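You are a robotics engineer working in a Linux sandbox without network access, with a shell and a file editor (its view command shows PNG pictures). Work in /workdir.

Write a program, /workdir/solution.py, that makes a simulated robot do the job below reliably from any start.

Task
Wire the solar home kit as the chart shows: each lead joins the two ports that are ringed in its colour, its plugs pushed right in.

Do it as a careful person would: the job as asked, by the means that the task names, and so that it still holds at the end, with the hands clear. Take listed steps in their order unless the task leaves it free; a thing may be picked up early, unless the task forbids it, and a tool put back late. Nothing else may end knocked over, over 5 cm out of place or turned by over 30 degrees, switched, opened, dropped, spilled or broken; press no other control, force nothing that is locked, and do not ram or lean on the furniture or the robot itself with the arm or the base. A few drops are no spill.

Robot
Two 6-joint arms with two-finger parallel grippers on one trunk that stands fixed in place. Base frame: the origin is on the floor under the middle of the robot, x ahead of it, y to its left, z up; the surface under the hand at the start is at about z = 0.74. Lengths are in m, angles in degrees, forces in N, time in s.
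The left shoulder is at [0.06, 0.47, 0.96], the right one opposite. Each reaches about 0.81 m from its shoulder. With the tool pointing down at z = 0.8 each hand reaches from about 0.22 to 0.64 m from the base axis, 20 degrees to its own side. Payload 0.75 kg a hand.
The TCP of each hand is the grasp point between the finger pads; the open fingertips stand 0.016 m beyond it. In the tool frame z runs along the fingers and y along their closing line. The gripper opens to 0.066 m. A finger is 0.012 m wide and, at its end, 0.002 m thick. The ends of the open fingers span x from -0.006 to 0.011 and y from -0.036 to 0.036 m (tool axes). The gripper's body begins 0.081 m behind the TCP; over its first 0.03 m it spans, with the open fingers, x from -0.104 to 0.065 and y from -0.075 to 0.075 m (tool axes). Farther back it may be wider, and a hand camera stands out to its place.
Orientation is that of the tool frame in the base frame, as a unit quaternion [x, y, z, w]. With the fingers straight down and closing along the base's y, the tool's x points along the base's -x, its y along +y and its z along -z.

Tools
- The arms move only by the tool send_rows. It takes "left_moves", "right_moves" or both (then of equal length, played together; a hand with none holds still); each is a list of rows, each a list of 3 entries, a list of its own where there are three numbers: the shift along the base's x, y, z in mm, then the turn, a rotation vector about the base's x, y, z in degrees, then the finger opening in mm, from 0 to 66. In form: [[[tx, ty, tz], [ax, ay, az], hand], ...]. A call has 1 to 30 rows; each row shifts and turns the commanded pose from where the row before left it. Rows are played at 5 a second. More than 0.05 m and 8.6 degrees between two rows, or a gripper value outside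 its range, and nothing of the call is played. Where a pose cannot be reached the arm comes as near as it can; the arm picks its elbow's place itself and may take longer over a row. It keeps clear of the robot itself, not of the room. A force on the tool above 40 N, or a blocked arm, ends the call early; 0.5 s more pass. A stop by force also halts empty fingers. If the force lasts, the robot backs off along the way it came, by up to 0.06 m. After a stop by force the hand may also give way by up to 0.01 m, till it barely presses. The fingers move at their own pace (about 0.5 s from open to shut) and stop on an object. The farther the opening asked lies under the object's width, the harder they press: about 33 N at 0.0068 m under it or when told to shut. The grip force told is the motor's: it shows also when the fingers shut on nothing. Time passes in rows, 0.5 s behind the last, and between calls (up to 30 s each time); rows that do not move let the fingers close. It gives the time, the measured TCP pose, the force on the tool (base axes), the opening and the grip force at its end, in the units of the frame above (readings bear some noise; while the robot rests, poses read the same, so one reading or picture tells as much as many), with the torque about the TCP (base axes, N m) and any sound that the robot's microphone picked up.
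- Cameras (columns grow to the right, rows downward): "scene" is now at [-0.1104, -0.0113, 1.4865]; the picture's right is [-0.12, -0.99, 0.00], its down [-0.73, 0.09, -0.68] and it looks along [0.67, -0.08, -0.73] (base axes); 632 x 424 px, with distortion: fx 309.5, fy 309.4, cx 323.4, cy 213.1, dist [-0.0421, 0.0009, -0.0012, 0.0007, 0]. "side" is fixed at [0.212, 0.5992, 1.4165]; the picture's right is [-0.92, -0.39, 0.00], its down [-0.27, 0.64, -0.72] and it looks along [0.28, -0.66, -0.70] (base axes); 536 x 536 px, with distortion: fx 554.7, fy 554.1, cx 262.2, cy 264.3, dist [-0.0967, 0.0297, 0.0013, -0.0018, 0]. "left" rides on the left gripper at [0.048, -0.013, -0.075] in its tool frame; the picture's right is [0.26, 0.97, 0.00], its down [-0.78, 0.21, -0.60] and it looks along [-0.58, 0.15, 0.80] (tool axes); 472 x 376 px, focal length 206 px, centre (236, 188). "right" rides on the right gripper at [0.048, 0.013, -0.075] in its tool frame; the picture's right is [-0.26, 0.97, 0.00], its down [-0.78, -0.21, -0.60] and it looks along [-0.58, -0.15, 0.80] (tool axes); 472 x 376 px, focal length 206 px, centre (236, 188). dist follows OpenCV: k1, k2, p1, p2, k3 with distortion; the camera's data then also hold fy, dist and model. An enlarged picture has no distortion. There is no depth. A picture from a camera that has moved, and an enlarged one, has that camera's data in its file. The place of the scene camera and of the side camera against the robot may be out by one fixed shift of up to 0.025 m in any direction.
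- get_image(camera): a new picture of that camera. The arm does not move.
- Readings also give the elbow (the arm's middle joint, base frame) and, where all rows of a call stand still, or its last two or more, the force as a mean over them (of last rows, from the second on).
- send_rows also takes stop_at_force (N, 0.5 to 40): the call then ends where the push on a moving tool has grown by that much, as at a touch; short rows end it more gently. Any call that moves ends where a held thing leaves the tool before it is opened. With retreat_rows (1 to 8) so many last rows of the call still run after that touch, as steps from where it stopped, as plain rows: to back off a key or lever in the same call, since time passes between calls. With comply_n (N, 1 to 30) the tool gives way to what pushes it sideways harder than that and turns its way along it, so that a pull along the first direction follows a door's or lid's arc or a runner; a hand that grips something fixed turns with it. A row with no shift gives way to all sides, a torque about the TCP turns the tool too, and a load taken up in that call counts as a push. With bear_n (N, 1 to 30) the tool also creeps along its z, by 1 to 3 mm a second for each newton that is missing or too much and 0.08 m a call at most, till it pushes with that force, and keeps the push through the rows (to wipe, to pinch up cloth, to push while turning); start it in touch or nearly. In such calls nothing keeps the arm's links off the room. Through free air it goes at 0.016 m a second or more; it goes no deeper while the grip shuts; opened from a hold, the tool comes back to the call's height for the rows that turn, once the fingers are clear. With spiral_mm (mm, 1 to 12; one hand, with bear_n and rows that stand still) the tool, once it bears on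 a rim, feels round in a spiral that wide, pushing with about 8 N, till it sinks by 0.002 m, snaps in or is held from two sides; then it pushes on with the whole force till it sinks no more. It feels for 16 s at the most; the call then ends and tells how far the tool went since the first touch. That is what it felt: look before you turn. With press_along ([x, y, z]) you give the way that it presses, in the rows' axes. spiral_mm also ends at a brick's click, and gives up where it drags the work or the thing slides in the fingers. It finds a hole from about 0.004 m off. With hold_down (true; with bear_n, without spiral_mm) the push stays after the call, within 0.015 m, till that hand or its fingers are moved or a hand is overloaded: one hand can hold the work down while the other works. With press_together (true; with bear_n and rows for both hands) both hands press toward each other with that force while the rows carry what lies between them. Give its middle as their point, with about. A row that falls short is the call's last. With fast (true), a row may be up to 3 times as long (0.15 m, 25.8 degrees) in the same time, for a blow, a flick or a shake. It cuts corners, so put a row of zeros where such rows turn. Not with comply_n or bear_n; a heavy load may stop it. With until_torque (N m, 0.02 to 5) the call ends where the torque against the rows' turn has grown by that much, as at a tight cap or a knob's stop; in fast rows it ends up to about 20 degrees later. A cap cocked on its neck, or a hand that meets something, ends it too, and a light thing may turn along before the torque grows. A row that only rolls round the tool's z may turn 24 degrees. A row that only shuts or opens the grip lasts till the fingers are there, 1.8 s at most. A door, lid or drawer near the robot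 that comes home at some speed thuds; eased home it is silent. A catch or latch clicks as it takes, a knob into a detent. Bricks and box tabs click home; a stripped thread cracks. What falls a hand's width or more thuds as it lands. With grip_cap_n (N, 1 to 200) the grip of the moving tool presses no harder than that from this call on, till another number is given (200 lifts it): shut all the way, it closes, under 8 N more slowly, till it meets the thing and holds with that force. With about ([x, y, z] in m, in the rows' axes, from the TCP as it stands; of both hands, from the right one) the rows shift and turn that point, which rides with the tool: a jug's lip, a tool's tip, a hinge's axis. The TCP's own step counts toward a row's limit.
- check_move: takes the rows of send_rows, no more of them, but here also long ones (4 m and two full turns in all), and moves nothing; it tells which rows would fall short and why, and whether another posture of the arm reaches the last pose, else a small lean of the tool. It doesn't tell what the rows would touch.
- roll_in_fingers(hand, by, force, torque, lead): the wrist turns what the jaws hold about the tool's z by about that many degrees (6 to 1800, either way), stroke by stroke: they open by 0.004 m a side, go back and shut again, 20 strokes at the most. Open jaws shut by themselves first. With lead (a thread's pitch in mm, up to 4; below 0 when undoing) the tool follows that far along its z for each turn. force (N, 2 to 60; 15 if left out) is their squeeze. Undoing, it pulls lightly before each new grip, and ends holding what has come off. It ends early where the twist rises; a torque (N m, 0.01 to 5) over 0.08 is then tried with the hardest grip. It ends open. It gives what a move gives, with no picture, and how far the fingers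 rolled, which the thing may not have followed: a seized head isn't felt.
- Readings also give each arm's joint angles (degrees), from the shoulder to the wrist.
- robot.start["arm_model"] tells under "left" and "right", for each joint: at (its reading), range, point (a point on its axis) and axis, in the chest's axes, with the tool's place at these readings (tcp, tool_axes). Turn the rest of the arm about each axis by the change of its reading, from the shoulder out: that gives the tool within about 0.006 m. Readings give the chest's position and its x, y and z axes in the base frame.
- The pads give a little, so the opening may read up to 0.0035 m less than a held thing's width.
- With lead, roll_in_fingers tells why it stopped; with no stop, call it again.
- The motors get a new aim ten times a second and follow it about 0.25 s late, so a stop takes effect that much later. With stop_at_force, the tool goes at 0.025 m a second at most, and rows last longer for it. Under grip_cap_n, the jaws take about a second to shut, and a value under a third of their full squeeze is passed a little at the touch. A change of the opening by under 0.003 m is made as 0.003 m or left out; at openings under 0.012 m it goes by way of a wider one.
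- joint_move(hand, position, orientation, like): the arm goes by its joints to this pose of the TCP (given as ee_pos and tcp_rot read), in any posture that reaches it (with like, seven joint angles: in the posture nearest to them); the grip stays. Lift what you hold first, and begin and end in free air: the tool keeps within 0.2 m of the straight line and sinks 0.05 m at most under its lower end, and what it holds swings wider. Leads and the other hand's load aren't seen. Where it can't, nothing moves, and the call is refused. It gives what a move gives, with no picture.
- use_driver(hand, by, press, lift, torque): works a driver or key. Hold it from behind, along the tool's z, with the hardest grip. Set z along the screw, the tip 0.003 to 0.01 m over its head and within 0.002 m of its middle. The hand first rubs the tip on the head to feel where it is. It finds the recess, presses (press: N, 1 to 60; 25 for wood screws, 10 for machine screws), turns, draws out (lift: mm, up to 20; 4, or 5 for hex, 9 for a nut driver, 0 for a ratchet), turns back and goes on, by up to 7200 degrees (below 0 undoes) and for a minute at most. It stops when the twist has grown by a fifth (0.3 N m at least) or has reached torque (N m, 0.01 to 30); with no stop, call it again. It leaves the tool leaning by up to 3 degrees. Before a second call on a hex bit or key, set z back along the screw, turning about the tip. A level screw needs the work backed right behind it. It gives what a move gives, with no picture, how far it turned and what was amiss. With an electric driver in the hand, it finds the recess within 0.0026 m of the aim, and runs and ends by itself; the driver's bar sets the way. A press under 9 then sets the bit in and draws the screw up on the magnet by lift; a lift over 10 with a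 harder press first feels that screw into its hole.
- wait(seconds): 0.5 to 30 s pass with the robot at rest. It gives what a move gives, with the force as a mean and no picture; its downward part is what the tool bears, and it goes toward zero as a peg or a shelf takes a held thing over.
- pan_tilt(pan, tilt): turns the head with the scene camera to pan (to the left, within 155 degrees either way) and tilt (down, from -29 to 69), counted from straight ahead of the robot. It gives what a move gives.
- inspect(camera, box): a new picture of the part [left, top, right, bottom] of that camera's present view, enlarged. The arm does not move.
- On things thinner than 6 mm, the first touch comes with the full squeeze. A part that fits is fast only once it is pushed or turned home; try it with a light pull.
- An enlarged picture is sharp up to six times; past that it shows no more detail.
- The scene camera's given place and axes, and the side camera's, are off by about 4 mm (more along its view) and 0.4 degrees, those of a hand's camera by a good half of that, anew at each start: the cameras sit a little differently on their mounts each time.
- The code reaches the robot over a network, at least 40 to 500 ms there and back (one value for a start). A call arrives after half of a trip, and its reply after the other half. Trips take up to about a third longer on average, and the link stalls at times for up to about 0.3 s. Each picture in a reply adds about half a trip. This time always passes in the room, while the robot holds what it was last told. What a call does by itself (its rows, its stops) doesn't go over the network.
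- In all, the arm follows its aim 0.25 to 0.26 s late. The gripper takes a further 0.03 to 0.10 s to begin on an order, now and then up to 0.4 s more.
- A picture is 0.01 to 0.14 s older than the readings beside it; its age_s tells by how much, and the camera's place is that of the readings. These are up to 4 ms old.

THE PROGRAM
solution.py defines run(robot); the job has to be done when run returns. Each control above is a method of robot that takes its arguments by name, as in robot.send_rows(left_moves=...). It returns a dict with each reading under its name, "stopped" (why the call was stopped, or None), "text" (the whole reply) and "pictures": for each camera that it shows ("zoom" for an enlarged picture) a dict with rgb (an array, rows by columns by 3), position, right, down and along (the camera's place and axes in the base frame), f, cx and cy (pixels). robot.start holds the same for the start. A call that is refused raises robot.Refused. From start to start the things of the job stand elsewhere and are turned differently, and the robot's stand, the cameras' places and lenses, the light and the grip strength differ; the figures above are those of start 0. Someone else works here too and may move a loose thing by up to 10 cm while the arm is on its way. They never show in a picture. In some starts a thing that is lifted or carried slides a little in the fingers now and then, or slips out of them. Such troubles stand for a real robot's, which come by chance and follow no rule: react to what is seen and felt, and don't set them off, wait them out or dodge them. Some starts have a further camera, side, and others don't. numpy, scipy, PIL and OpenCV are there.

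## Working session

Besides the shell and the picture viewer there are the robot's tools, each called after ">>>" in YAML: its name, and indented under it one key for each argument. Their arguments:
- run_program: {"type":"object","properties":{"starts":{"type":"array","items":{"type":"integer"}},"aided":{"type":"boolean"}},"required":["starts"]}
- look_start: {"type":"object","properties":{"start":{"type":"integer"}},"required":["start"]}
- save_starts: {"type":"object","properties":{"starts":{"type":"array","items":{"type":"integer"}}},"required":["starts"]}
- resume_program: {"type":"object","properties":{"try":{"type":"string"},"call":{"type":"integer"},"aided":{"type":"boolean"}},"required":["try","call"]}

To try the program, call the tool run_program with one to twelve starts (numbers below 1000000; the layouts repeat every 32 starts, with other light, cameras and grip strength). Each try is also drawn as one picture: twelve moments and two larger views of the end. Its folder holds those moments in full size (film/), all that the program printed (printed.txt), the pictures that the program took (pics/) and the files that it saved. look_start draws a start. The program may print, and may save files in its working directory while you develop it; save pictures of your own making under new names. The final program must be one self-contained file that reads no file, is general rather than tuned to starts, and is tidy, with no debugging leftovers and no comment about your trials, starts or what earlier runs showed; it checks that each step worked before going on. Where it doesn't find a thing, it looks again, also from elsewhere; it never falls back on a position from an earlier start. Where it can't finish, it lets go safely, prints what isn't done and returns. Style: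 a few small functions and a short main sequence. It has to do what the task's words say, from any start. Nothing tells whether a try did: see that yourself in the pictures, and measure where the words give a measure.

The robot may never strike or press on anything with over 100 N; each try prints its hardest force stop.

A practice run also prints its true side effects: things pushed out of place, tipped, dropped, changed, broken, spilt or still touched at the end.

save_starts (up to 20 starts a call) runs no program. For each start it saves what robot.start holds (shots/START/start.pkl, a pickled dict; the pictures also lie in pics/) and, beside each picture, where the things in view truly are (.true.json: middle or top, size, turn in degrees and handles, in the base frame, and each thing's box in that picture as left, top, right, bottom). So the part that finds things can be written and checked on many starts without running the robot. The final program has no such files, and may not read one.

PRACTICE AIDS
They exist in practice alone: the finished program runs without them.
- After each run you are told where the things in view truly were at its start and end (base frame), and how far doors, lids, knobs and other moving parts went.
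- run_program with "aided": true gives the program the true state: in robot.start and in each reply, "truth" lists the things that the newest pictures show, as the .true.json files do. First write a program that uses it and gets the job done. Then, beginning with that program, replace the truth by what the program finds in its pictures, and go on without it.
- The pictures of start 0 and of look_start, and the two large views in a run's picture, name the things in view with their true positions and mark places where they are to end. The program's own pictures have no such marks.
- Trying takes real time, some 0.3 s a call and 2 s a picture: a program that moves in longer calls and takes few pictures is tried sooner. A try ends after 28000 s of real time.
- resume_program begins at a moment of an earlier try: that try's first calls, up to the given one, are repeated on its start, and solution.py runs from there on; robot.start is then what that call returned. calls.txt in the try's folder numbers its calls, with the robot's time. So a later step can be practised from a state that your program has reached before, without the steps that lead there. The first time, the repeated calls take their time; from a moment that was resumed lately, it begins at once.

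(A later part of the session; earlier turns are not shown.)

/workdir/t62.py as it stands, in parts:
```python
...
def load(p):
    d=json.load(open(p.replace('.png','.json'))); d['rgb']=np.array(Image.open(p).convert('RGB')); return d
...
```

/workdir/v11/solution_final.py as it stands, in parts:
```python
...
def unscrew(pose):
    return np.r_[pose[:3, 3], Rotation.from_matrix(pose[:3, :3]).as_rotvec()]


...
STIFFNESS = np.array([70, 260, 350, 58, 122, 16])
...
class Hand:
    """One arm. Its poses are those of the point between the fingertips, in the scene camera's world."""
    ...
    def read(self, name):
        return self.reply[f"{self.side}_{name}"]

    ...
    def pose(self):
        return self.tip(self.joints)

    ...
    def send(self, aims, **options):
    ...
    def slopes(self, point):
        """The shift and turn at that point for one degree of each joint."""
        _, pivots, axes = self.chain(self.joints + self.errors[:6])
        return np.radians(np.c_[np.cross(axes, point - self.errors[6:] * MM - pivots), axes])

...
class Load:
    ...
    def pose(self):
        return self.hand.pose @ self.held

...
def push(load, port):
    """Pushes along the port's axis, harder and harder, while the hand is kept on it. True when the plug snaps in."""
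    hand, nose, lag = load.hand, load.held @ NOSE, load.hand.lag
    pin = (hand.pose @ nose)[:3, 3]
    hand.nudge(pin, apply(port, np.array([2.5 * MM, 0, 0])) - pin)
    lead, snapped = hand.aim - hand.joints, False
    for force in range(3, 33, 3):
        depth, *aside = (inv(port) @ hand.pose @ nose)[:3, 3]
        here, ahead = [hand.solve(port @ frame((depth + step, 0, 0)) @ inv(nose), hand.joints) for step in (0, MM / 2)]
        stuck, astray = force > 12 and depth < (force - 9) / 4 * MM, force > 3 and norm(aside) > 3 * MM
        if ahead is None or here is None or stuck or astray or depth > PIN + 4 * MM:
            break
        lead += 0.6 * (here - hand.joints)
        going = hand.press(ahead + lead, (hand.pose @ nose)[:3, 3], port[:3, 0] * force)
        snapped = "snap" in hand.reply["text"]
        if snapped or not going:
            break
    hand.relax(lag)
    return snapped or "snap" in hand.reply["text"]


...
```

>>> resume_program:
  try: "054_start795"
  call: 545
  aided: true

```text
start 795: the program ran to its end; ended at 652 s after 3 calls; force stops 0; side effects: hk yellow lead b is still touched; picture: runs/055_start795/film.png
truly, at the start (base frame, m): yellow test lead middle [0.445, -0.041, 0.743]; yellow plug middle [0.462, 0.129, 0.746], turned -6.0 degrees; yellow plug middle [0.427, -0.211, 0.746], turned 174.0 degrees; red test lead middle [0.37, 0.022, 0.743]; red plug middle [0.389, 0.192, 0.746], turned -6.0 degrees; red plug middle [0.351, -0.148, 0.746], turned 174.0 degrees; blue test lead middle [0.469, -0.108, 0.743]; blue plug middle [0.469, 0.063, 0.746], turned -1.0 degrees; blue plug middle [0.466, -0.278, 0.746], turned 179.0 degrees; green test lead middle [0.377, -0.161, 0.743]; green plug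 middle [0.405, 0.007, 0.746], turned -10.0 degrees; green plug middle [0.348, -0.329, 0.746], turned 170.0 degrees; white test lead middle [0.512, -0.047, 0.743]; white plug middle [0.519, 0.123, 0.746], turned -3.0 degrees; white plug middle [0.504, -0.218, 0.746], turned 177.0 degrees
truly, at the end (base frame, m): yellow test lead middle [0.433, 0.062, 0.757]; yellow plug middle [0.48, 0.184, 0.772], turned -56.0 degrees; yellow plug middle [0.536, -0.016, 0.771], turned -90.0 degrees; red test lead middle [0.375, 0.022, 0.743]; red plug middle [0.388, 0.192, 0.746], turned -8.0 degrees; red plug middle [0.351, -0.147, 0.746], turned 171.0 degrees; blue test lead middle [0.447, -0.143, 0.757]; blue plug middle [0.538, -0.083, 0.772], turned -89.0 degrees; blue plug middle [0.533, -0.216, 0.772], turned -96.0 degrees; green test lead middle [0.443, -0.19, 0.759]; green plug middle [0.538, -0.116, 0.772], turned -90.0 degrees; green plug middle [0.515, -0.291, 0.772], turned -110.0 degrees; white test lead middle [0.446, -0.218, 0.758]; white plug middle [0.537, -0.149, 0.772], turned -91.0 degrees; white plug middle [0.476, -0.356, 0.772], turned -129.0 degrees; wiring chart middle [0.743, -0.05, 0.904], turned -92.0 degrees
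truly, parts that move: white flat box right front ear turns from 90 (shut) to 0 (open) degrees: -0 at the start, -0 to -0 on the way, -0 at the end
tool's z of: [110.0, -240.0]
chest position: [-0.0002, -0.0, 0.96]
chest axes: [[1.0, 0.0, 0.0001], [0.0, 1.0, -0.0001], [-0.0001, 0.0001, 1.0]]
head pan, tilt: [0.0, 52.0]
heard: snap
stops so far: 1
start [('yellow plug', None), ('yellow plug', None)] [0.2316, 0.5157, 1.021] [1.1, 0.0, 0.6] [0.5293, -0.011, 0.7862] [-15.3, -1.5, -2.4]
[{'name': 'yellow test lead', 'centre': [0.433, 0.062, 0.757], 'corners': [[0.405, 0.111, 0.754], [0.415, 0.017, 0.746], [0.514, -0.016, 0.771], [0.462, 0.172, 0.773]], 'top_z': 0.773}, {'name': 'yellow plug', 'centre': [0.48, 0.184, 0.772], 'size': [0.013, 0.012, 0.048], 'yaw': -56.0, 'tilt': 89, 'foot_top_z': [0.766, 0.779]}, {'name': 'yellow plug', 'centre': [0.536, -0.016, 0.771], 'size': [0.0
scene [('yellow plug', None), ('yellow plug', None)] None None None None
left [('yellow plug', None), ('yellow plug', None)] None None None None
right [('yellow plug', None), ('yellow plug', None)] None None None None
```

```bash
cd /workdir && cat > solution.py <<'EOF'
import numpy as np
def show(tag, robot, r):
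    p = robot.get_image(camera="scene")
    t = [x.get("centre") for x in p.get("truth", []) if "yellow plug" in str(x.get("name"))]
    print(tag, t, r.get("right_ee_pos"), r.get("right_contact_force"), r.get("stopped"), "snap" in r["text"])
def run(robot):
    print(robot.start["text"][:300])
    show("start", robot, robot.start)
    for k in range(5):
        r = robot.send_rows(right_moves=[[[4, 0, 0], [0, 0, 0], 0], [[0, 0, 0], [0, 0, 0], 0]])
        show(k, robot, r)
EOF
```

```text
(no output)
```

>>> resume_program:
  try: "054_start795"
  call: 545
  aided: true

```text
start 795: the program ran to its end; ended at 657 s after 11 calls; force stops 1, the hardest at 40 N; side effects: hk yellow lead b is still touched; picture: runs/056_start795/film.png
truly, at the start (base frame, m): yellow test lead middle [0.445, -0.041, 0.743]; yellow plug middle [0.462, 0.129, 0.746], turned -6.0 degrees; yellow plug middle [0.427, -0.211, 0.746], turned 174.0 degrees; red test lead middle [0.37, 0.022, 0.743]; red plug middle [0.389, 0.192, 0.746], turned -6.0 degrees; red plug middle [0.351, -0.148, 0.746], turned 174.0 degrees; blue test lead middle [0.469, -0.108, 0.743]; blue plug middle [0.469, 0.063, 0.746], turned -1.0 degrees; blue plug middle [0.466, -0.278, 0.746], turned 179.0 degrees; green test lead middle [0.377, -0.161, 0.743]; green plug middle [0.405, 0.007, 0.746], turned -10.0 degrees; green plug middle [0.348, -0.329, 0.746], turned 170.0 degrees; white test lead middle [0.512, -0.047, 0.743]; white plug middle [0.519, 0.123, 0.746], turned -3.0 degrees; white plug middle [0.504, -0.218, 0.746], turned 177.0 degrees
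truly, at the end (base frame, m): yellow test lead middle [0.433, 0.063, 0.757]; yellow plug middle [0.48, 0.184, 0.772], turned -56.0 degrees; yellow plug middle [0.538, -0.016, 0.772], turned -92.0 degrees; red test lead middle [0.375, 0.022, 0.743]; red plug middle [0.388, 0.192, 0.746], turned -8.0 degrees; red plug middle [0.351, -0.147, 0.746], turned 171.0 degrees; blue test lead middle [0.447, -0.143, 0.757]; blue plug middle [0.538, -0.083, 0.772], turned -89.0 degrees; blue plug middle [0.533, -0.216, 0.772], turned -96.0 degrees; green test lead middle [0.443, -0.19, 0.759]; green plug middle [0.538, -0.116, 0.772], turned -90.0 degrees; green plug middle [0.515, -0.291, 0.772], turned -110.0 degrees; white test lead middle [0.446, -0.218, 0.758]; white plug middle [0.537, -0.149, 0.772], turned -91.0 degrees; white plug middle [0.476, -0.356, 0.772], turned -129.0 degrees; wiring chart middle [0.743, -0.05, 0.904], turned -92.0 degrees
time_s: 651.4
left_ee_pos: [0.2316, 0.5157, 1.021]
left_tcp_rot: [0.013, 1.0, 0.01, -0.014]
left_contact_force: [1.1, 0.0, 0.6]
left_moment: [0.04, -0.05, 0.02]
left_opening: 0.0221
left_grasp_force: 0.0
left_joint angles: [-13.3, -33.7, 0.0, 127.9, -1.5, 87.1, -14.8]
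left_elbow: [-0.0541, 0.4431, 1
start [[0.48, 0.184, 0.772], [0.536, -0.016, 0.771]] [0.5293, -0.011, 0.7862] [-15.3, -1.5, -2.4] None True
0 [[0.48, 0.184, 0.772], [0.538, -0.016, 0.772]] [0.5312, -0.0107, 0.7864] [-24.3, -10.5, 1.9] None False
1 [[0.48, 0.184, 0.772], [0.538, -0.016, 0.772]] [0.5319, -0.0104, 0.7864] [-33.7, -19.3, 8.4] None False
2 [[0.48, 0.184, 0.772], [0.538, -0.016, 0.771]] [0.5329, -0.0107, 0.7859] [-1.6, -0.9, 3.8] stopped in row 2 (right hand): the force on the tool passed its limit at 40 N (the readings are from after the stop); the commanded pose is now the measured one False
3 [[0.48, 0.184, 0.772], [0.538, -0.016, 0.772]] [0.5329, -0.0109, 0.7861] [-9.7, -10.0, 1.1] None False
4 [[0.48, 0.184, 0.772], [0.538, -0.016, 0.772]] [0.5333, -0.0107, 0.7862] [-17.3, -16.5, 7.0] None False
```

```bash
cd /workdir && cp v11/solution_final.py solution.py && cat > t64.py <<'EOF'
import glob,re,sys,numpy as np,collections
rows=[]
for d in sorted(glob.glob('runs/05[0-3]*_start*')+glob.glob('runs/04[456]*_start*')):
    try: L=open(d+'/dev.txt').read().splitlines()
    except: continue
    col=None
    for i,l in enumerate(L):
        if l.startswith('JOB'): col=l.split()[1]
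        m=re.match(r'\s+push (\d+) \[(.*?)\] \[(.*?)\] True',l)
        if m:
            F=np.array(eval('['+m[3]+']')); dep=float(m[2].split()[0])
            rows.append((col,int(m[1]),np.linalg.norm(F),dep))
for w in (False,True):
    r=[x for x in rows if (x[0]=='white')==w]
    print('white' if w else 'round',len(r))
    for f in range(3,33,3):
        a=np.array([x[2:] for x in r if x[1]==f])
        if len(a): print('  ',f,len(a),'F',np.percentile(a[:,0],[10,50,90,100]).round(1),'depth',np.percentile(a[:,1],[0,10,50,90]).round(1))
EOF
python3 t64.py; grep -n "def press" -A16 arm.py
```

```text
round 555
   9 6 F [ 9.4 14.2 18.6 21.3] depth [ 8.3  8.5  9.2 10.7]
   12 83 F [11.9 15.3 20.8 30.5] depth [ 7.   8.6  9.4 10.5]
   15 232 F [13.1 16.8 22.  28. ] depth [ 6.6  8.6  9.9 11.1]
   18 150 F [14.9 17.8 20.7 25.1] depth [ 6.9  9.1 10.2 11.3]
   21 61 F [15.7 19.8 23.9 25.7] depth [ 6.1  9.  10.1 11.4]
   24 19 F [16.4 21.3 24.4 30.8] depth [ 9.1  9.2 10.6 11.2]
   27 4 F [22.6 27.1 31.8 32.4] depth [ 9.9 10.1 10.8 11.8]
white 141
   12 3 F [ 9.2  9.5 13.4 14.4] depth [6.4 6.8 8.4 8.8]
   15 38 F [12.1 14.8 20.2 24.9] depth [ 6.9  7.9  9.4 10.9]
   18 49 F [16.  17.8 22.1 24.9] depth [ 7.3  8.3  9.6 11.2]
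   21 20 F [12.4 18.6 21.2 36.4] depth [ 7.9  8.4 10.2 11.9]
   24 22 F [16.6 21.8 25.  26.9] depth [ 7.8  8.7  9.6 10.8]
   27 6 F [ 8.7 23.6 26.2 26.3] depth [ 9.9 10.1 10.6 11.4]
   30 3 F [24.5 28.3 31.9 32.8] depth [ 9.9  9.9 10.1 10.4]
169:    def press(self, aim, point, force):
170-        """Leads the soft joints so far beyond the aim that the hand pushes with that force at that point.
171-
172-        Where that would be too far, the force is slanted toward the way in which the arm is stiff.
173-        """
174-        give = np.degrees(np.degrees(self.slopes(point)[:, :3])) / STIFFNESS[:, None]
175-        for slant in sorted(np.arange(-0.6, 0.61, 0.03), key=abs):
176-            led = aim + give @ (force + np.cross([0, 0, slant], force))
177-            if distance(self.chain(led)[0], self.chain(self.joints)[0]) < STRETCH:
178-                log("    slant", round(slant, 2))
179-                return self.send([led] * 2)
180-        return False
181-
182-    def relax(self, lag):
183-        """Stops pressing by going back to a lag of the free arm. The aim is given outright, not as a step."""
184-        aim, self.lag, self.drift = self.joints + lag, lag, np.zeros(6)
185-        tool = self.chain(aim)[0]
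```

```bash
cd /workdir && cat > solution.py <<'EOF'
import numpy as np, pickle, importlib.util, glob
spec=importlib.util.spec_from_file_location('sol','/workdir/v11/solution_final.py'); S=importlib.util.module_from_spec(spec); spec.loader.exec_module(S)
def show(tag, robot, r):
    p = robot.get_image(camera="scene")
    t = [x.get("centre") for x in p.get("truth", []) if "yellow plug" in str(x.get("name"))]
    print(tag, t, r.get("right_ee_pos"), r.get("right_contact_force"), r.get("stopped"), "snap" in r["text"])
def run(robot):
    now = robot.start
    show("start", robot, now)
    class R: start = pickle.load(open('/workdir/shots/27/start.pkl','rb'))
    hand = S.Hand(R, "right"); hand.robot, hand.reply, hand.opening = robot, now, 0
    point = hand.pose[:3, 3] + [0.02, 0, 0]
    give = np.degrees(np.degrees(hand.slopes(point)[:, :3])) / S.STIFFNESS[:, None]
    hand.aim = hand.joints + give @ [18, 0, 0]
    for k in range(3):
        hand.send([hand.aim + give @ [3, 0, 0]] * 2)
        show(k, robot, hand.reply)
EOF
```

```text
(no output)
```

>>> resume_program:
  try: "054_start795"
  call: 545
  aided: true

```text
start 795: the program ran to its end; ended at 655 s after 7 calls; force stops 0; side effects: hk yellow lead b is still touched; picture: runs/057_start795/film.png
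truly, at the start (base frame, m): yellow test lead middle [0.445, -0.041, 0.743]; yellow plug middle [0.462, 0.129, 0.746], turned -6.0 degrees; yellow plug middle [0.427, -0.211, 0.746], turned 174.0 degrees; red test lead middle [0.37, 0.022, 0.743]; red plug middle [0.389, 0.192, 0.746], turned -6.0 degrees; red plug middle [0.351, -0.148, 0.746], turned 174.0 degrees; blue test lead middle [0.469, -0.108, 0.743]; blue plug middle [0.469, 0.063, 0.746], turned -1.0 degrees; blue plug middle [0.466, -0.278, 0.746], turned 179.0 degrees; green test lead middle [0.377, -0.161, 0.743]; green plug middle [0.405, 0.007, 0.746], turned -10.0 degrees; green plug middle [0.348, -0.329, 0.746], turned 170.0 degrees; white test lead middle [0.512, -0.047, 0.743]; white plug middle [0.519, 0.123, 0.746], turned -3.0 degrees; white plug middle [0.504, -0.218, 0.746], turned 177.0 degrees
truly, at the end (base frame, m): yellow test lead middle [0.434, 0.062, 0.757]; yellow plug middle [0.48, 0.184, 0.772], turned -56.0 degrees; yellow plug middle [0.538, -0.017, 0.772], turned -90.0 degrees; red test lead middle [0.375, 0.022, 0.743]; red plug middle [0.388, 0.192, 0.746], turned -8.0 degrees; red plug middle [0.351, -0.147, 0.746], turned 171.0 degrees; blue test lead middle [0.447, -0.143, 0.757]; blue plug middle [0.538, -0.083, 0.772], turned -89.0 degrees; blue plug middle [0.533, -0.216, 0.772], turned -96.0 degrees; green test lead middle [0.443, -0.19, 0.759]; green plug middle [0.538, -0.116, 0.772], turned -90.0 degrees; green plug middle [0.515, -0.291, 0.772], turned -110.0 degrees; white test lead middle [0.446, -0.218, 0.758]; white plug middle [0.537, -0.149, 0.772], turned -91.0 degrees; white plug middle [0.476, -0.356, 0.772], turned -129.0 degrees; wiring chart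 middle [0.743, -0.05, 0.904], turned -92.0 degrees
start [[0.48, 0.184, 0.772], [0.536, -0.016, 0.771]] [0.5293, -0.011, 0.7862] [-15.3, -1.5, -2.4] None True
0 [[0.48, 0.184, 0.772], [0.538, -0.017, 0.772]] [0.5308, -0.0111, 0.7866] [-16.1, 0.2, -3.7] None False
1 [[0.48, 0.184, 0.772], [0.538, -0.017, 0.772]] [0.5312, -0.0112, 0.7866] [-0.7, -2.0, 0.7] stopped in row 2 (right hand): the arm was blocked; the commanded pose is now the measured one False
2 [[0.48, 0.184, 0.772], [0.538, -0.017, 0.772]] [0.5311, -0.0112, 0.7867] [-0.9, 2.1, -1.5] None False
```

```bash
cd /workdir && python3 - <<'EOF'
s=open('job.py').read()
s=s.replace('''"""Pushes along the port's axis, harder and harder, while the hand is kept on it. True when the plug snaps in."""''',
'''"""Pushes along the port's axis, harder and harder, while the hand is kept on it. True when the plug snaps in.

    The snap may come just before the plug is right in, so one more push follows it.
    """''')
s=s.replace("lead, snapped = hand.aim - hand.joints, False","lead, snaps = hand.aim - hand.joints, []")
s=s.replace('''        snapped = "snap" in hand.reply["text"]
        log("  push", force, fmt(unscrew(inv(port) @ hand.pose @ nose)), hand.read("contact_force"), snapped)
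        if snapped or not going:''','''        snaps.append("snap" in hand.reply["text"])
        log("  push", force, fmt(unscrew(inv(port) @ hand.pose @ nose)), hand.read("contact_force"), snaps[-1])
        if any(snaps[:-1]) or not going:''')
s=s.replace('''return snapped or "snap" in hand.reply["text"]''','''return any(snaps) or "snap" in hand.reply["text"]''')
open('job.py','w').write(s)
EOF
./final.sh; python3 lint.py; diff solution.py v11/solution_final.py; mkdir -p v12 && cp core.py arm.py job.py v12/ && cp solution.py v12/solution_final.py
```

```text
1270 solution.py
179:        warmth = np.log((r + 20) / (b + 20)) + np.clip((least - 190) / 150, 0, 0.2)
180:        return least / 120 if flat else 0.9 * np.log(least + 20) + 3 * np.minimum(warmth - np.median(warmth), 0.1)
182:        return -np.log(top + 20)
unused top ['run']
long plug_outline 27
undefined []
long lines []
1122,1125c1122
<     """Pushes along the port's axis, harder and harder, while the hand is kept on it. True when the plug snaps in.
< 
<     The snap may come just before the plug is right in, so one more push follows it.
<     """
---
>     """Pushes along the port's axis, harder and harder, while the hand is kept on it. True when the plug snaps in."""
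1129c1126
<     lead, snaps = hand.aim - hand.joints, []
---
>     lead, snapped = hand.aim - hand.joints, False
1138,1139c1135,1136
<         snaps.append("snap" in hand.reply["text"])
<         if any(snaps[:-1]) or not going:
---
>         snapped = "snap" in hand.reply["text"]
>         if snapped or not going:
1142c1139
<     return any(snaps) or "snap" in hand.reply["text"]
---
>     return snapped or "snap" in hand.reply["text"]
```

>>> run_program:
  starts: [801,802,803,804,805,806,807,808,809,810,811,812]

```text
start 801: the program ran to its end; ended at 927 s after 718 calls; force stops 0; side effects: none; picture: runs/058_start801/film.png
truly, at the start (base frame, m): yellow test lead middle [0.386, 0.055, 0.744]; yellow plug middle [0.374, 0.226, 0.746], turned 0.0 degrees; yellow plug middle [0.411, -0.114, 0.746], turned -167.0 degrees; red test lead middle [0.314, 0.026, 0.743]; red plug middle [0.319, 0.197, 0.746], turned -2.0 degrees; red plug middle [0.309, -0.145, 0.746], turned 178.0 degrees; blue test lead middle [0.406, -0.063, 0.743]; blue plug middle [0.406, 0.104, 0.746], turned 11.0 degrees; blue plug middle [0.394, -0.232, 0.746], turned 178.0 degrees; green test lead middle [0.351, -0.07, 0.743]; green plug middle [0.345, 0.1, 0.746], turned 2.0 degrees; green plug middle [0.356, -0.241, 0.746], turned -178.0 degrees; white test lead middle [0.448, 0.055, 0.743]; white plug middle [0.456, 0.225, 0.746], turned -3.0 degrees; white plug middle [0.439, -0.116, 0.746], turned 177.0 degrees; wiring chart middle [0.683, -0.043, 0.904], turned -88.0 degrees
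truly, at the end (base frame, m): yellow test lead middle [0.384, 0.161, 0.756]; yellow plug middle [0.43, 0.284, 0.772], turned -55.0 degrees; yellow plug middle [0.488, 0.084, 0.772], turned -90.0 degrees; red test lead middle [0.395, 0.105, 0.757]; red plug middle [0.481, 0.171, 0.772], turned -82.0 degrees; red plug middle [0.488, 0.05, 0.772], turned -90.0 degrees; blue test lead middle [0.414, -0.017, 0.763]; blue plug middle [0.488, 0.018, 0.772], turned -90.0 degrees; blue plug middle [0.483, -0.116, 0.772], turned 100.0 degrees; green test lead middle [0.394, -0.089, 0.758]; green plug middle [0.488, -0.016, 0.772], turned -90.0 degrees; green plug middle [0.465, -0.19, 0.773], turned -110.0 degrees; white test lead middle [0.384, -0.129, 0.756]; white plug middle [0.488, -0.049, 0.772], turned -90.0 degrees; white plug middle [0.425, -0.257, 0.772], turned -128.0 degrees; lantern cell middle [0.301, -0.581, 0.756], turned -90.0 degrees

start 802: the program ran to its end; ended at 995 s after 736 calls; force stops 0; side effects: none; picture: runs/058_start802/film.png
truly, at the start (base frame, m): yellow test lead middle [0.392, 0.032, 0.743]; yellow plug middle [0.383, 0.202, 0.746], turned 3.0 degrees; yellow plug middle [0.4, -0.139, 0.746], turned -177.0 degrees; red test lead middle [0.307, -0.018, 0.743]; red plug middle [0.326, 0.151, 0.746], turned -7.0 degrees; red plug middle [0.287, -0.188, 0.746], turned 173.0 degrees; blue test lead middle [0.419, -0.09, 0.743]; blue plug middle [0.424, 0.081, 0.746], turned -2.0 degrees; blue plug middle [0.411, -0.261, 0.746], turned 178.0 degrees; green test lead middle [0.348, -0.057, 0.743]; green plug middle [0.358, 0.113, 0.746], turned -4.0 degrees; green plug middle [0.336, -0.227, 0.746],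 turned 176.0 degrees; white test lead middle [0.454, -0.021, 0.743]; white plug middle [0.456, 0.149, 0.746], turned -1.0 degrees; white plug middle [0.451, -0.192, 0.746], turned 179.0 degrees; wiring chart middle [0.673, -0.092, 0.904], turned -88.0 degrees
truly, at the end (base frame, m): yellow test lead middle [0.385, 0.11, 0.756]; yellow plug middle [0.43, 0.234, 0.772], turned -55.0 degrees; yellow plug middle [0.488, 0.033, 0.772], turned -90.0 degrees; red test lead middle [0.395, 0.056, 0.757]; red plug middle [0.481, 0.121, 0.772], turned -82.0 degrees; red plug middle [0.488, 0.001, 0.772], turned -90.0 degrees; blue test lead middle [0.396, -0.093, 0.758]; blue plug middle [0.488, -0.032, 0.772], turned -90.0 degrees; blue plug middle [0.482, -0.166, 0.772], turned -96.0 degrees; green test lead middle [0.393, -0.14, 0.759]; green plug middle [0.488, -0.065, 0.772], turned -90.0 degrees; green plug middle [0.466, -0.241, 0.772], turned -110.0 degrees; white test lead middle [0.385, -0.177, 0.756]; white plug middle [0.488, -0.099, 0.772], turned -90.0 degrees; white plug middle [0.425, -0.307, 0.772], turned -128.0 degrees; lantern cell middle [0.301, -0.631, 0.756], turned -90.0 degrees
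truly, parts that move: white flat box right front ear turns from 90 (shut) to 0 (open) degrees: -0 at the start, -0 to -0 on the way, -0 at the end
something keeps the fingers off the plug

start 803: the program ran to its end; ended at 886 s after 684 calls; force stops 0; side effects: none; picture: runs/058_start803/film.png
truly, at the start (base frame, m): yellow test lead middle [0.432, -0.045, 0.743]; yellow plug middle [0.416, 0.125, 0.746], turned 5.0 degrees; yellow plug middle [0.447, -0.215, 0.746], turned -175.0 degrees; red test lead middle [0.376, -0.01, 0.743]; red plug middle [0.364, 0.16, 0.746], turned 4.0 degrees; red plug middle [0.402, -0.178, 0.746], turned -164.0 degrees; blue test lead middle [0.47, -0.143, 0.743]; blue plug middle [0.465, 0.028, 0.746], turned 2.0 degrees; blue plug middle [0.474, -0.314, 0.746], turned -178.0 degrees; green test lead middle [0.387, -0.147, 0.743]; green plug middle [0.414, 0.022, 0.746], turned -9.0 degrees; green plug middle [0.36, -0.316, 0.746], turned 172.0 degrees; white test lead middle [0.508, -0.055, 0.743]; white plug middle [0.498, 0.115, 0.746], turned 3.0 degrees; white plug middle [0.517, -0.225, 0.746], turned -177.0 degrees; wiring chart middle [0.735, -0.181, 0.904], turned -88.0 degrees
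truly, at the end (base frame, m): yellow test lead middle [0.434, 0.061, 0.756]; yellow plug middle [0.48, 0.184, 0.771], turned -55.0 degrees; yellow plug middle [0.538, -0.016, 0.772], turned -90.0 degrees; red test lead middle [0.445, 0.008, 0.757]; red plug middle [0.531, 0.071, 0.772], turned -82.0 degrees; red plug middle [0.538, -0.05, 0.772], turned -90.0 degrees; blue test lead middle [0.447, -0.141, 0.757]; blue plug middle [0.538, -0.082, 0.772], turned -90.0 degrees; blue plug middle [0.532, -0.216, 0.772], turned -96.0 degrees; green test lead middle [0.446, -0.182, 0.759]; green plug middle [0.538, -0.116, 0.772], turned -90.0 degrees; green plug middle [0.516, -0.29, 0.772], turned -112.0 degrees; white test lead middle [0.434, -0.228, 0.756]; white plug middle [0.538, -0.149, 0.772], turned -90.0 degrees; white plug middle [0.475, -0.357, 0.772], turned -128.0 degrees; lantern cell middle [0.351, -0.681, 0.756], turned -90.0 degrees
truly, parts that move: white flat box right front ear turns from 90 (shut) to 0 (open) degrees: -0 at the start, -0 to -0 on the way, -0 at the end
something holds the right hand back

start 804: the program ran to its end; ended at 1301 s after 849 calls; force stops 0; side effects: none; picture: runs/058_start804/film.png
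truly, at the start (base frame, m): yellow test lead middle [0.378, 0.102, 0.743]; yellow plug middle [0.381, 0.272, 0.746], turned -1.0 degrees; yellow plug middle [0.374, -0.069, 0.746], turned 179.0 degrees; red test lead middle [0.323, 0.116, 0.743]; red plug middle [0.315, 0.286, 0.746], turned 3.0 degrees; red plug middle [0.331, -0.055, 0.746], turned -177.0 degrees; blue test lead middle [0.415, -0.055, 0.743]; blue plug middle [0.423, 0.116, 0.746], turned -3.0 degrees; blue plug middle [0.407, -0.225, 0.746], turned 177.0 degrees; green test lead middle [0.356, -0.014, 0.743]; green plug middle [0.359, 0.156, 0.746], turned -1.0 degrees; green plug middle [0.352, -0.185, 0.746], turned 179.0 degrees; white test lead middle [0.455, 0.092, 0.743]; white plug middle [0.453, 0.262, 0.746], turned 1.0 degrees; white plug middle [0.456, -0.079, 0.746], turned -179.0 degrees; wiring chart middle [0.675, 0.005, 0.904], turned -91.0 degrees
truly, at the end (base frame, m): yellow test lead middle [0.384, 0.212, 0.757]; yellow plug middle [0.43, 0.334, 0.772], turned -55.0 degrees; yellow plug middle [0.488, 0.133, 0.772], turned -90.0 degrees; red test lead middle [0.395, 0.155, 0.757]; red plug middle [0.481, 0.221, 0.772], turned -82.0 degrees; red plug middle [0.488, 0.101, 0.772], turned -90.0 degrees; blue test lead middle [0.396, 0.009, 0.757]; blue plug middle [0.486, 0.067, 0.772], turned -90.0 degrees; blue plug middle [0.483, -0.066, 0.772], turned -96.0 degrees; green test lead middle [0.393, -0.04, 0.759]; green plug middle [0.488, 0.034, 0.773], turned -90.0 degrees; green plug middle [0.465, -0.141, 0.771], turned -110.0 degrees; white test lead middle [0.384, -0.083, 0.756]; white plug middle [0.488, 0.001, 0.772], turned -90.0 degrees; white plug middle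 [0.425, -0.207, 0.772], turned -128.0 degrees; lantern cell middle [0.301, -0.531, 0.756], turned -90.0 degrees
something keeps the fingers off the plug
the yellow plug does not line up with its port

start 805: the program ran to its end; ended at 962 s after 758 calls; force stops 0; side effects: none; picture: runs/058_start805/film.png
truly, at the start (base frame, m): yellow test lead middle [0.395, 0.053, 0.743]; yellow plug middle [0.406, 0.223, 0.746], turned -4.0 degrees; yellow plug middle [0.383, -0.117, 0.746], turned 176.0 degrees; red test lead middle [0.299, 0.014, 0.743]; red plug middle [0.288, 0.184, 0.746], turned 3.0 degrees; red plug middle [0.309, -0.157, 0.746], turned -177.0 degrees; blue test lead middle [0.421, -0.108, 0.743]; blue plug middle [0.466, 0.056, 0.746], turned -14.0 degrees; blue plug middle [0.373, -0.272, 0.746], turned 164.0 degrees; green test lead middle [0.358, -0.016, 0.743]; green plug middle [0.35, 0.154, 0.746], turned 3.0 degrees; green plug middle [0.366, -0.187, 0.746], turned -177.0 degrees; white test lead middle [0.438, 0.052, 0.743]; white plug middle [0.442, 0.222, 0.746], turned -1.0 degrees; white plug middle [0.437, -0.119, 0.746], turned -178.0 degrees; wiring chart middle [0.681, 0.0, 0.904], turned -90.0 degrees
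truly, at the end (base frame, m): yellow test lead middle [0.384, 0.161, 0.756]; yellow plug middle [0.43, 0.284, 0.771], turned -55.0 degrees; yellow plug middle [0.488, 0.084, 0.772], turned -90.0 degrees; red test lead middle [0.395, 0.105, 0.757]; red plug middle [0.481, 0.171, 0.771], turned -82.0 degrees; red plug middle [0.488, 0.051, 0.772], turned -90.0 degrees; blue test lead middle [0.399, -0.035, 0.756]; blue plug middle [0.488, 0.018, 0.772], turned -90.0 degrees; blue plug middle [0.483, -0.116, 0.772], turned -96.0 degrees; green test lead middle [0.393, -0.09, 0.759]; green plug middle [0.488, -0.015, 0.772], turned -90.0 degrees; green plug middle [0.466, -0.191, 0.772], turned -110.0 degrees; white test lead middle [0.385, -0.126, 0.756]; white plug middle [0.487, -0.049, 0.772], turned -90.0 degrees; white plug middle [0.426, -0.256, 0.772], turned -131.0 degrees; lantern cell middle [0.301, -0.581, 0.756], turned -90.0 degrees
something keeps the fingers off the plug

start 806: the program ran to its end; ended at 983 s after 707 calls; force stops 0; side effects: none; picture: runs/058_start806/film.png
truly, at the start (base frame, m): yellow test lead middle [0.395, 0.12, 0.743]; yellow plug middle [0.397, 0.291, 0.746], turned -1.0 degrees; yellow plug middle [0.391, -0.051, 0.746], turned 179.0 degrees; red test lead middle [0.327, 0.074, 0.743]; red plug middle [0.327, 0.245, 0.746], turned 0.0 degrees; red plug middle [0.326, -0.097, 0.746], turned 180.0 degrees; blue test lead middle [0.43, 0.031, 0.743]; blue plug middle [0.418, 0.201, 0.746], turned 4.0 degrees; blue plug middle [0.44, -0.14, 0.746], turned -176.0 degrees; green test lead middle [0.365, -0.011, 0.743]; green plug middle [0.347, 0.158, 0.746], turned 6.0 degrees; green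 plug middle [0.382, -0.181, 0.746], turned -174.0 degrees; white test lead middle [0.458, 0.095, 0.743]; white plug middle [0.466, 0.265, 0.746], turned -3.0 degrees; white plug middle [0.449, -0.075, 0.746], turned 177.0 degrees; wiring chart middle [0.68, 0.103, 0.904], turned -85.0 degrees
truly, at the end (base frame, m): yellow test lead middle [0.384, 0.212, 0.756]; yellow plug middle [0.43, 0.334, 0.772], turned -55.0 degrees; yellow plug middle [0.488, 0.134, 0.772], turned -90.0 degrees; red test lead middle [0.395, 0.155, 0.757]; red plug middle [0.481, 0.221, 0.772], turned -82.0 degrees; red plug middle [0.488, 0.101, 0.772], turned -90.0 degrees; blue test lead middle [0.397, 0.011, 0.756]; blue plug middle [0.488, 0.068, 0.772], turned -90.0 degrees; blue plug middle [0.483, -0.066, 0.772], turned -97.0 degrees; green test lead middle [0.393, -0.04, 0.759]; green plug middle [0.488, 0.035, 0.772], turned -90.0 degrees; green plug middle [0.466, -0.14, 0.772], turned -110.0 degrees; white test lead middle [0.388, -0.074, 0.757]; white plug middle [0.487, 0.002, 0.772], turned -90.0 degrees; white plug middle [0.426, -0.206, 0.772], turned -128.0 degrees; lantern cell middle [0.302, -0.53, 0.756], turned -90.0 degrees
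truly, parts that move: white flat box right front ear turns from 90 (shut) to 0 (open) degrees: -0 at the start, -0 to -0 on the way, -0 at the end

start 807: the program ran to its end; ended at 676 s after 598 calls; force stops 0; side effects: none; picture: runs/058_start807/film.png
truly, at the start (base frame, m): yellow test lead middle [0.404, 0.062, 0.743]; yellow plug middle [0.426, 0.231, 0.746], turned -6.0 degrees; yellow plug middle [0.382, -0.107, 0.746], turned 175.0 degrees; red test lead middle [0.297, 0.109, 0.743]; red plug middle [0.3, 0.28, 0.746], turned -1.0 degrees; red plug middle [0.295, -0.061, 0.746], turned 180.0 degrees; blue test lead middle [0.408, -0.031, 0.743]; blue plug middle [0.407, 0.14, 0.746], turned 0.0 degrees; blue plug middle [0.406, -0.202, 0.746], turned 180.0 degrees; green test lead middle [0.324, -0.052, 0.743]; green plug middle [0.34, 0.117, 0.746], turned -11.0 degrees; green plug middle [0.332, -0.222, 0.746], turned -174.0 degrees; white test lead middle [0.456, 0.039, 0.743]; white plug middle [0.461, 0.21, 0.746], turned -2.0 degrees; white plug middle [0.45, -0.131, 0.746], turned 178.0 degrees; wiring chart middle [0.698, 0.01, 0.904], turned -89.0 degrees
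truly, at the end (base frame, m): yellow test lead middle [0.384, 0.162, 0.756]; yellow plug middle [0.43, 0.284, 0.771], turned -55.0 degrees; yellow plug middle [0.488, 0.084, 0.772], turned -90.0 degrees; red test lead middle [0.395, 0.105, 0.757]; red plug middle [0.481, 0.171, 0.772], turned -82.0 degrees; red plug middle [0.488, 0.05, 0.772], turned -90.0 degrees; blue test lead middle [0.419, -0.019, 0.759]; blue plug middle [0.488, 0.017, 0.772], turned -90.0 degrees; blue plug middle [0.483, -0.116, 0.772], turned 134.0 degrees; green test lead middle [0.393, -0.09, 0.76]; green plug middle [0.488, -0.015, 0.772], turned -90.0 degrees; green plug middle [0.466, -0.191, 0.772], turned -110.0 degrees; white test lead middle [0.385, -0.128, 0.756]; white plug middle [0.488, -0.049, 0.772], turned -90.0 degrees; white plug middle [0.425, -0.257, 0.772], turned -128.0 degrees; lantern cell middle [0.301, -0.581, 0.756], turned -90.0 degrees
truly, parts that move: white flat box right front ear turns from 90 (shut) to 0 (open) degrees: -0 at the start, -0 to -0 on the way, -0 at the end

start 808: the program ran to its end; ended at 1230 s after 819 calls; force stops 0; side effects: none; picture: runs/058_start808/film.png
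truly, at the start (base frame, m): yellow test lead middle [0.373, 0.053, 0.743]; yellow plug middle [0.37, 0.224, 0.746], turned 1.0 degrees; yellow plug middle [0.376, -0.118, 0.746], turned -179.0 degrees; red test lead middle [0.323, 0.116, 0.743]; red plug middle [0.32, 0.286, 0.746], turned 3.0 degrees; red plug middle [0.306, -0.054, 0.746], turned 170.0 degrees; blue test lead middle [0.408, -0.028, 0.743]; blue plug middle [0.418, 0.143, 0.746], turned -4.0 degrees; blue plug middle [0.396, -0.198, 0.746], turned 176.0 degrees; green test lead middle [0.345, -0.077, 0.743]; green plug middle [0.342, 0.093, 0.746], turned 2.0 degrees; green plug middle [0.346, -0.247, 0.746], turned -179.0 degrees; white test lead middle [0.444, 0.055, 0.743]; white plug middle [0.451, 0.225, 0.746], turned -3.0 degrees; white plug middle [0.436, -0.116, 0.746], turned 177.0 degrees; wiring chart middle [0.666, -0.11, 0.904], turned -96.0 degrees
truly, at the end (base frame, m): yellow test lead middle [0.384, 0.162, 0.757]; yellow plug middle [0.43, 0.284, 0.772], turned -55.0 degrees; yellow plug middle [0.488, 0.084, 0.772], turned -90.0 degrees; red test lead middle [0.395, 0.106, 0.757]; red plug middle [0.481, 0.171, 0.772], turned -82.0 degrees; red plug middle [0.488, 0.051, 0.772], turned -90.0 degrees; blue test lead middle [0.397, -0.039, 0.757]; blue plug middle [0.488, 0.017, 0.772], turned -90.0 degrees; blue plug middle [0.482, -0.116, 0.773], turned -96.0 degrees; green test lead middle [0.393, -0.09, 0.759]; green plug middle [0.488, -0.015, 0.772], turned -90.0 degrees; green plug middle [0.466, -0.191, 0.772], turned -110.0 degrees; white test lead middle [0.401, -0.119, 0.758]; white plug middle [0.487, -0.049, 0.773], turned -90.0 degrees; white plug middle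 [0.425, -0.257, 0.772], turned -128.0 degrees; lantern cell middle [0.301, -0.581, 0.756], turned -90.0 degrees
the white plug does not go in

start 809: the program ran to its end; ended at 1146 s after 739 calls; force stops 0; side effects: none; picture: runs/058_start809/film.png
truly, at the start (base frame, m): yellow test lead middle [0.396, 0.096, 0.743]; yellow plug middle [0.391, 0.266, 0.746], turned 1.0 degrees; yellow plug middle [0.399, -0.075, 0.746], turned -178.0 degrees; red test lead middle [0.325, 0.1, 0.744]; red plug middle [0.341, 0.268, 0.746], turned -13.0 degrees; red plug middle [0.333, -0.069, 0.746], turned -180.0 degrees; blue test lead middle [0.414, -0.056, 0.743]; blue plug middle [0.419, 0.115, 0.746], turned -2.0 degrees; blue plug middle [0.407, -0.227, 0.746], turned 178.0 degrees; green test lead middle [0.329, 0.007, 0.743]; green plug middle [0.357, 0.173, 0.746], turned -2.0 degrees; green plug middle [0.308, -0.161, 0.746], turned 177.0 degrees; white test lead middle [0.458, 0.048, 0.743]; white plug middle [0.448, 0.218, 0.746], turned 3.0 degrees; white plug middle [0.467, -0.122, 0.746], turned -177.0 degrees; wiring chart middle [0.691, -0.018, 0.904], turned -91.0 degrees
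truly, at the end (base frame, m): yellow test lead middle [0.384, 0.162, 0.756]; yellow plug middle [0.43, 0.284, 0.772], turned -55.0 degrees; yellow plug middle [0.488, 0.084, 0.772], turned -90.0 degrees; red test lead middle [0.395, 0.107, 0.757]; red plug middle [0.481, 0.171, 0.772], turned -82.0 degrees; red plug middle [0.488, 0.051, 0.772], turned -90.0 degrees; blue test lead middle [0.398, -0.037, 0.757]; blue plug middle [0.488, 0.018, 0.772], turned -91.0 degrees; blue plug middle [0.483, -0.116, 0.772], turned -97.0 degrees; green test lead middle [0.4, -0.073, 0.759]; green plug middle [0.488, -0.015, 0.772], turned -92.0 degrees; green plug middle [0.465, -0.189, 0.772], turned -113.0 degrees; white test lead middle [0.384, -0.128, 0.756]; white plug middle [0.487, -0.049, 0.772], turned -89.0 degrees; white plug middle [0.426, -0.257, 0.772], turned -128.0 degrees; lantern cell middle [0.301, -0.581, 0.756], turned -90.0 degrees
truly, parts that move: white flat box right front ear turns from 90 (shut) to 0 (open) degrees: -0 at the start, -0 to -0 on the way, -0 at the end

start 810: the program ran to its end; ended at 1133 s after 699 calls; force stops 0; side effects: none; picture: runs/058_start810/film.png
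truly, at the start (base frame, m): yellow test lead middle [0.368, 0.109, 0.743]; yellow plug middle [0.364, 0.28, 0.746], turned 1.0 degrees; yellow plug middle [0.371, -0.061, 0.746], turned -179.0 degrees; red test lead middle [0.3, 0.037, 0.743]; red plug middle [0.3, 0.207, 0.746], turned 0.0 degrees; red plug middle [0.3, -0.134, 0.746], turned -180.0 degrees; blue test lead middle [0.415, -0.052, 0.743]; blue plug middle [0.421, 0.118, 0.746], turned -2.0 degrees; blue plug middle [0.408, -0.223, 0.746], turned 178.0 degrees; green test lead middle [0.362, -0.126, 0.743]; green plug middle [0.348, 0.044, 0.746], turned 5.0 degrees; green plug middle [0.376, -0.296, 0.746], turned -175.0 degrees; white test lead middle [0.435, 0.053, 0.743]; white plug middle [0.427, 0.224, 0.746], turned 2.0 degrees; white plug middle [0.442, -0.117, 0.746], turned -178.0 degrees; wiring chart middle [0.693, -0.055, 0.904], turned -90.0 degrees
truly, at the end (base frame, m): yellow test lead middle [0.384, 0.161, 0.756]; yellow plug middle [0.43, 0.284, 0.772], turned -55.0 degrees; yellow plug middle [0.488, 0.084, 0.772], turned -90.0 degrees; red test lead middle [0.395, 0.105, 0.757]; red plug middle [0.481, 0.171, 0.772], turned -82.0 degrees; red plug middle [0.488, 0.05, 0.772], turned -90.0 degrees; blue test lead middle [0.398, -0.038, 0.757]; blue plug middle [0.488, 0.017, 0.772], turned -90.0 degrees; blue plug middle [0.483, -0.116, 0.772], turned -96.0 degrees; green test lead middle [0.393, -0.09, 0.759]; green plug middle [0.488, -0.015, 0.772], turned -90.0 degrees; green plug middle [0.466, -0.191, 0.772], turned -110.0 degrees; white test lead middle [0.384, -0.129, 0.756]; white plug middle [0.487, -0.049, 0.772], turned -90.0 degrees; white plug middle [0.425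, -0.257, 0.772], turned -128.0 degrees; lantern cell middle [0.301, -0.581, 0.756], turned -90.0 degrees

start 811: the program ran to its end; ended at 754 s after 640 calls; force stops 0; side effects: none; picture: runs/058_start811/film.png
truly, at the start (base frame, m): yellow test lead middle [0.362, 0.214, 0.743]; yellow plug middle [0.343, 0.383, 0.746], turned 7.0 degrees; yellow plug middle [0.376, 0.043, 0.746], turned -174.0 degrees; red test lead middle [0.298, 0.195, 0.743]; red plug middle [0.287, 0.366, 0.746], turned 3.0 degrees; red plug middle [0.308, 0.025, 0.746], turned -177.0 degrees; blue test lead middle [0.408, 0.059, 0.743]; blue plug middle [0.414, 0.23, 0.746], turned -2.0 degrees; blue plug middle [0.4, -0.111, 0.746], turned 178.0 degrees; green test lead middle [0.348, 0.119, 0.743]; green plug middle [0.347, 0.29, 0.746], turned -2.0 degrees; green plug middle [0.348, -0.052, 0.746], turned -180.0 degrees; white test lead middle [0.434, 0.168, 0.743]; white plug middle [0.424, 0.339, 0.746], turned 3.0 degrees; white plug middle [0.442, -0.002, 0.746], turned -177.0 degrees; wiring chart middle [0.692, 0.161, 0.904], turned -89.0 degrees
truly, at the end (base frame, m): yellow test lead middle [0.384, 0.262, 0.756]; yellow plug middle [0.43, 0.384, 0.772], turned -55.0 degrees; yellow plug middle [0.488, 0.184, 0.772], turned -90.0 degrees; red test lead middle [0.395, 0.206, 0.757]; red plug middle [0.481, 0.271, 0.772], turned -82.0 degrees; red plug middle [0.488, 0.151, 0.772], turned -90.0 degrees; blue test lead middle [0.398, 0.062, 0.757]; blue plug middle [0.488, 0.118, 0.772], turned -90.0 degrees; blue plug middle [0.483, -0.016, 0.772], turned -96.0 degrees; green test lead middle [0.393, 0.01, 0.759]; green plug middle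 [0.488, 0.085, 0.772], turned -90.0 degrees; green plug middle [0.466, -0.09, 0.772], turned -110.0 degrees; white test lead middle [0.384, -0.028, 0.756]; white plug middle [0.487, 0.052, 0.772], turned -90.0 degrees; white plug middle [0.426, -0.156, 0.772], turned -128.0 degrees; dimmer board middle [0.315, -0.556, 0.777], turned -90.0 degrees

start 812: the program ran to its end; ended at 1079 s after 769 calls; force stops 0; side effects: none; picture: runs/058_start812/film.png
truly, at the start (base frame, m): yellow test lead middle [0.382, 0.073, 0.743]; yellow plug middle [0.366, 0.242, 0.746], turned 7.0 degrees; yellow plug middle [0.389, -0.097, 0.746], turned 178.0 degrees; red test lead middle [0.293, -0.03, 0.743]; red plug middle [0.302, 0.14, 0.746], turned -3.0 degrees; red plug middle [0.282, -0.201, 0.746], turned 177.0 degrees; blue test lead middle [0.411, 0.004, 0.743]; blue plug middle [0.416, 0.175, 0.746], turned -4.0 degrees; blue plug middle [0.4, -0.166, 0.746], turned 172.0 degrees; green test lead middle [0.365, -0.086, 0.743]; green plug middle [0.363, 0.085, 0.746], turned 0.0 degrees; green plug middle [0.365, -0.257, 0.746], turned -180.0 degrees; white test lead middle [0.464, 0.058, 0.743]; white plug middle [0.465, 0.228, 0.746], turned 0.0 degrees; white plug middle [0.463, -0.113, 0.746], turned 180.0 degrees; wiring chart middle [0.666, 0.012, 0.904], turned -90.0 degrees
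truly, at the end (base frame, m): yellow test lead middle [0.384, 0.162, 0.756]; yellow plug middle [0.43, 0.284, 0.772], turned -55.0 degrees; yellow plug middle [0.488, 0.083, 0.772], turned -90.0 degrees; red test lead middle [0.395, 0.105, 0.757]; red plug middle [0.481, 0.171, 0.772], turned -82.0 degrees; red plug middle [0.488, 0.05, 0.772], turned -90.0 degrees; blue test lead middle [0.398, -0.038, 0.757]; blue plug middle [0.488, 0.018, 0.772], turned -90.0 degrees; blue plug middle [0.483, -0.116, 0.772], turned -96.0 degrees; green test lead middle [0.393, -0.09, 0.76]; green plug middle [0.488, -0.015, 0.773], turned -90.0 degrees; green plug middle [0.465, -0.191, 0.772], turned -109.0 degrees; white test lead middle [0.385, -0.128, 0.756]; white plug middle [0.488, -0.049, 0.772], turned -90.0 degrees; white plug middle [0.426, -0.257, 0.772], turned -128.0 degrees; lantern cell middle [0.301, -0.581, 0.756], turned -90.0 degrees
the white plug does not line up with its port
```

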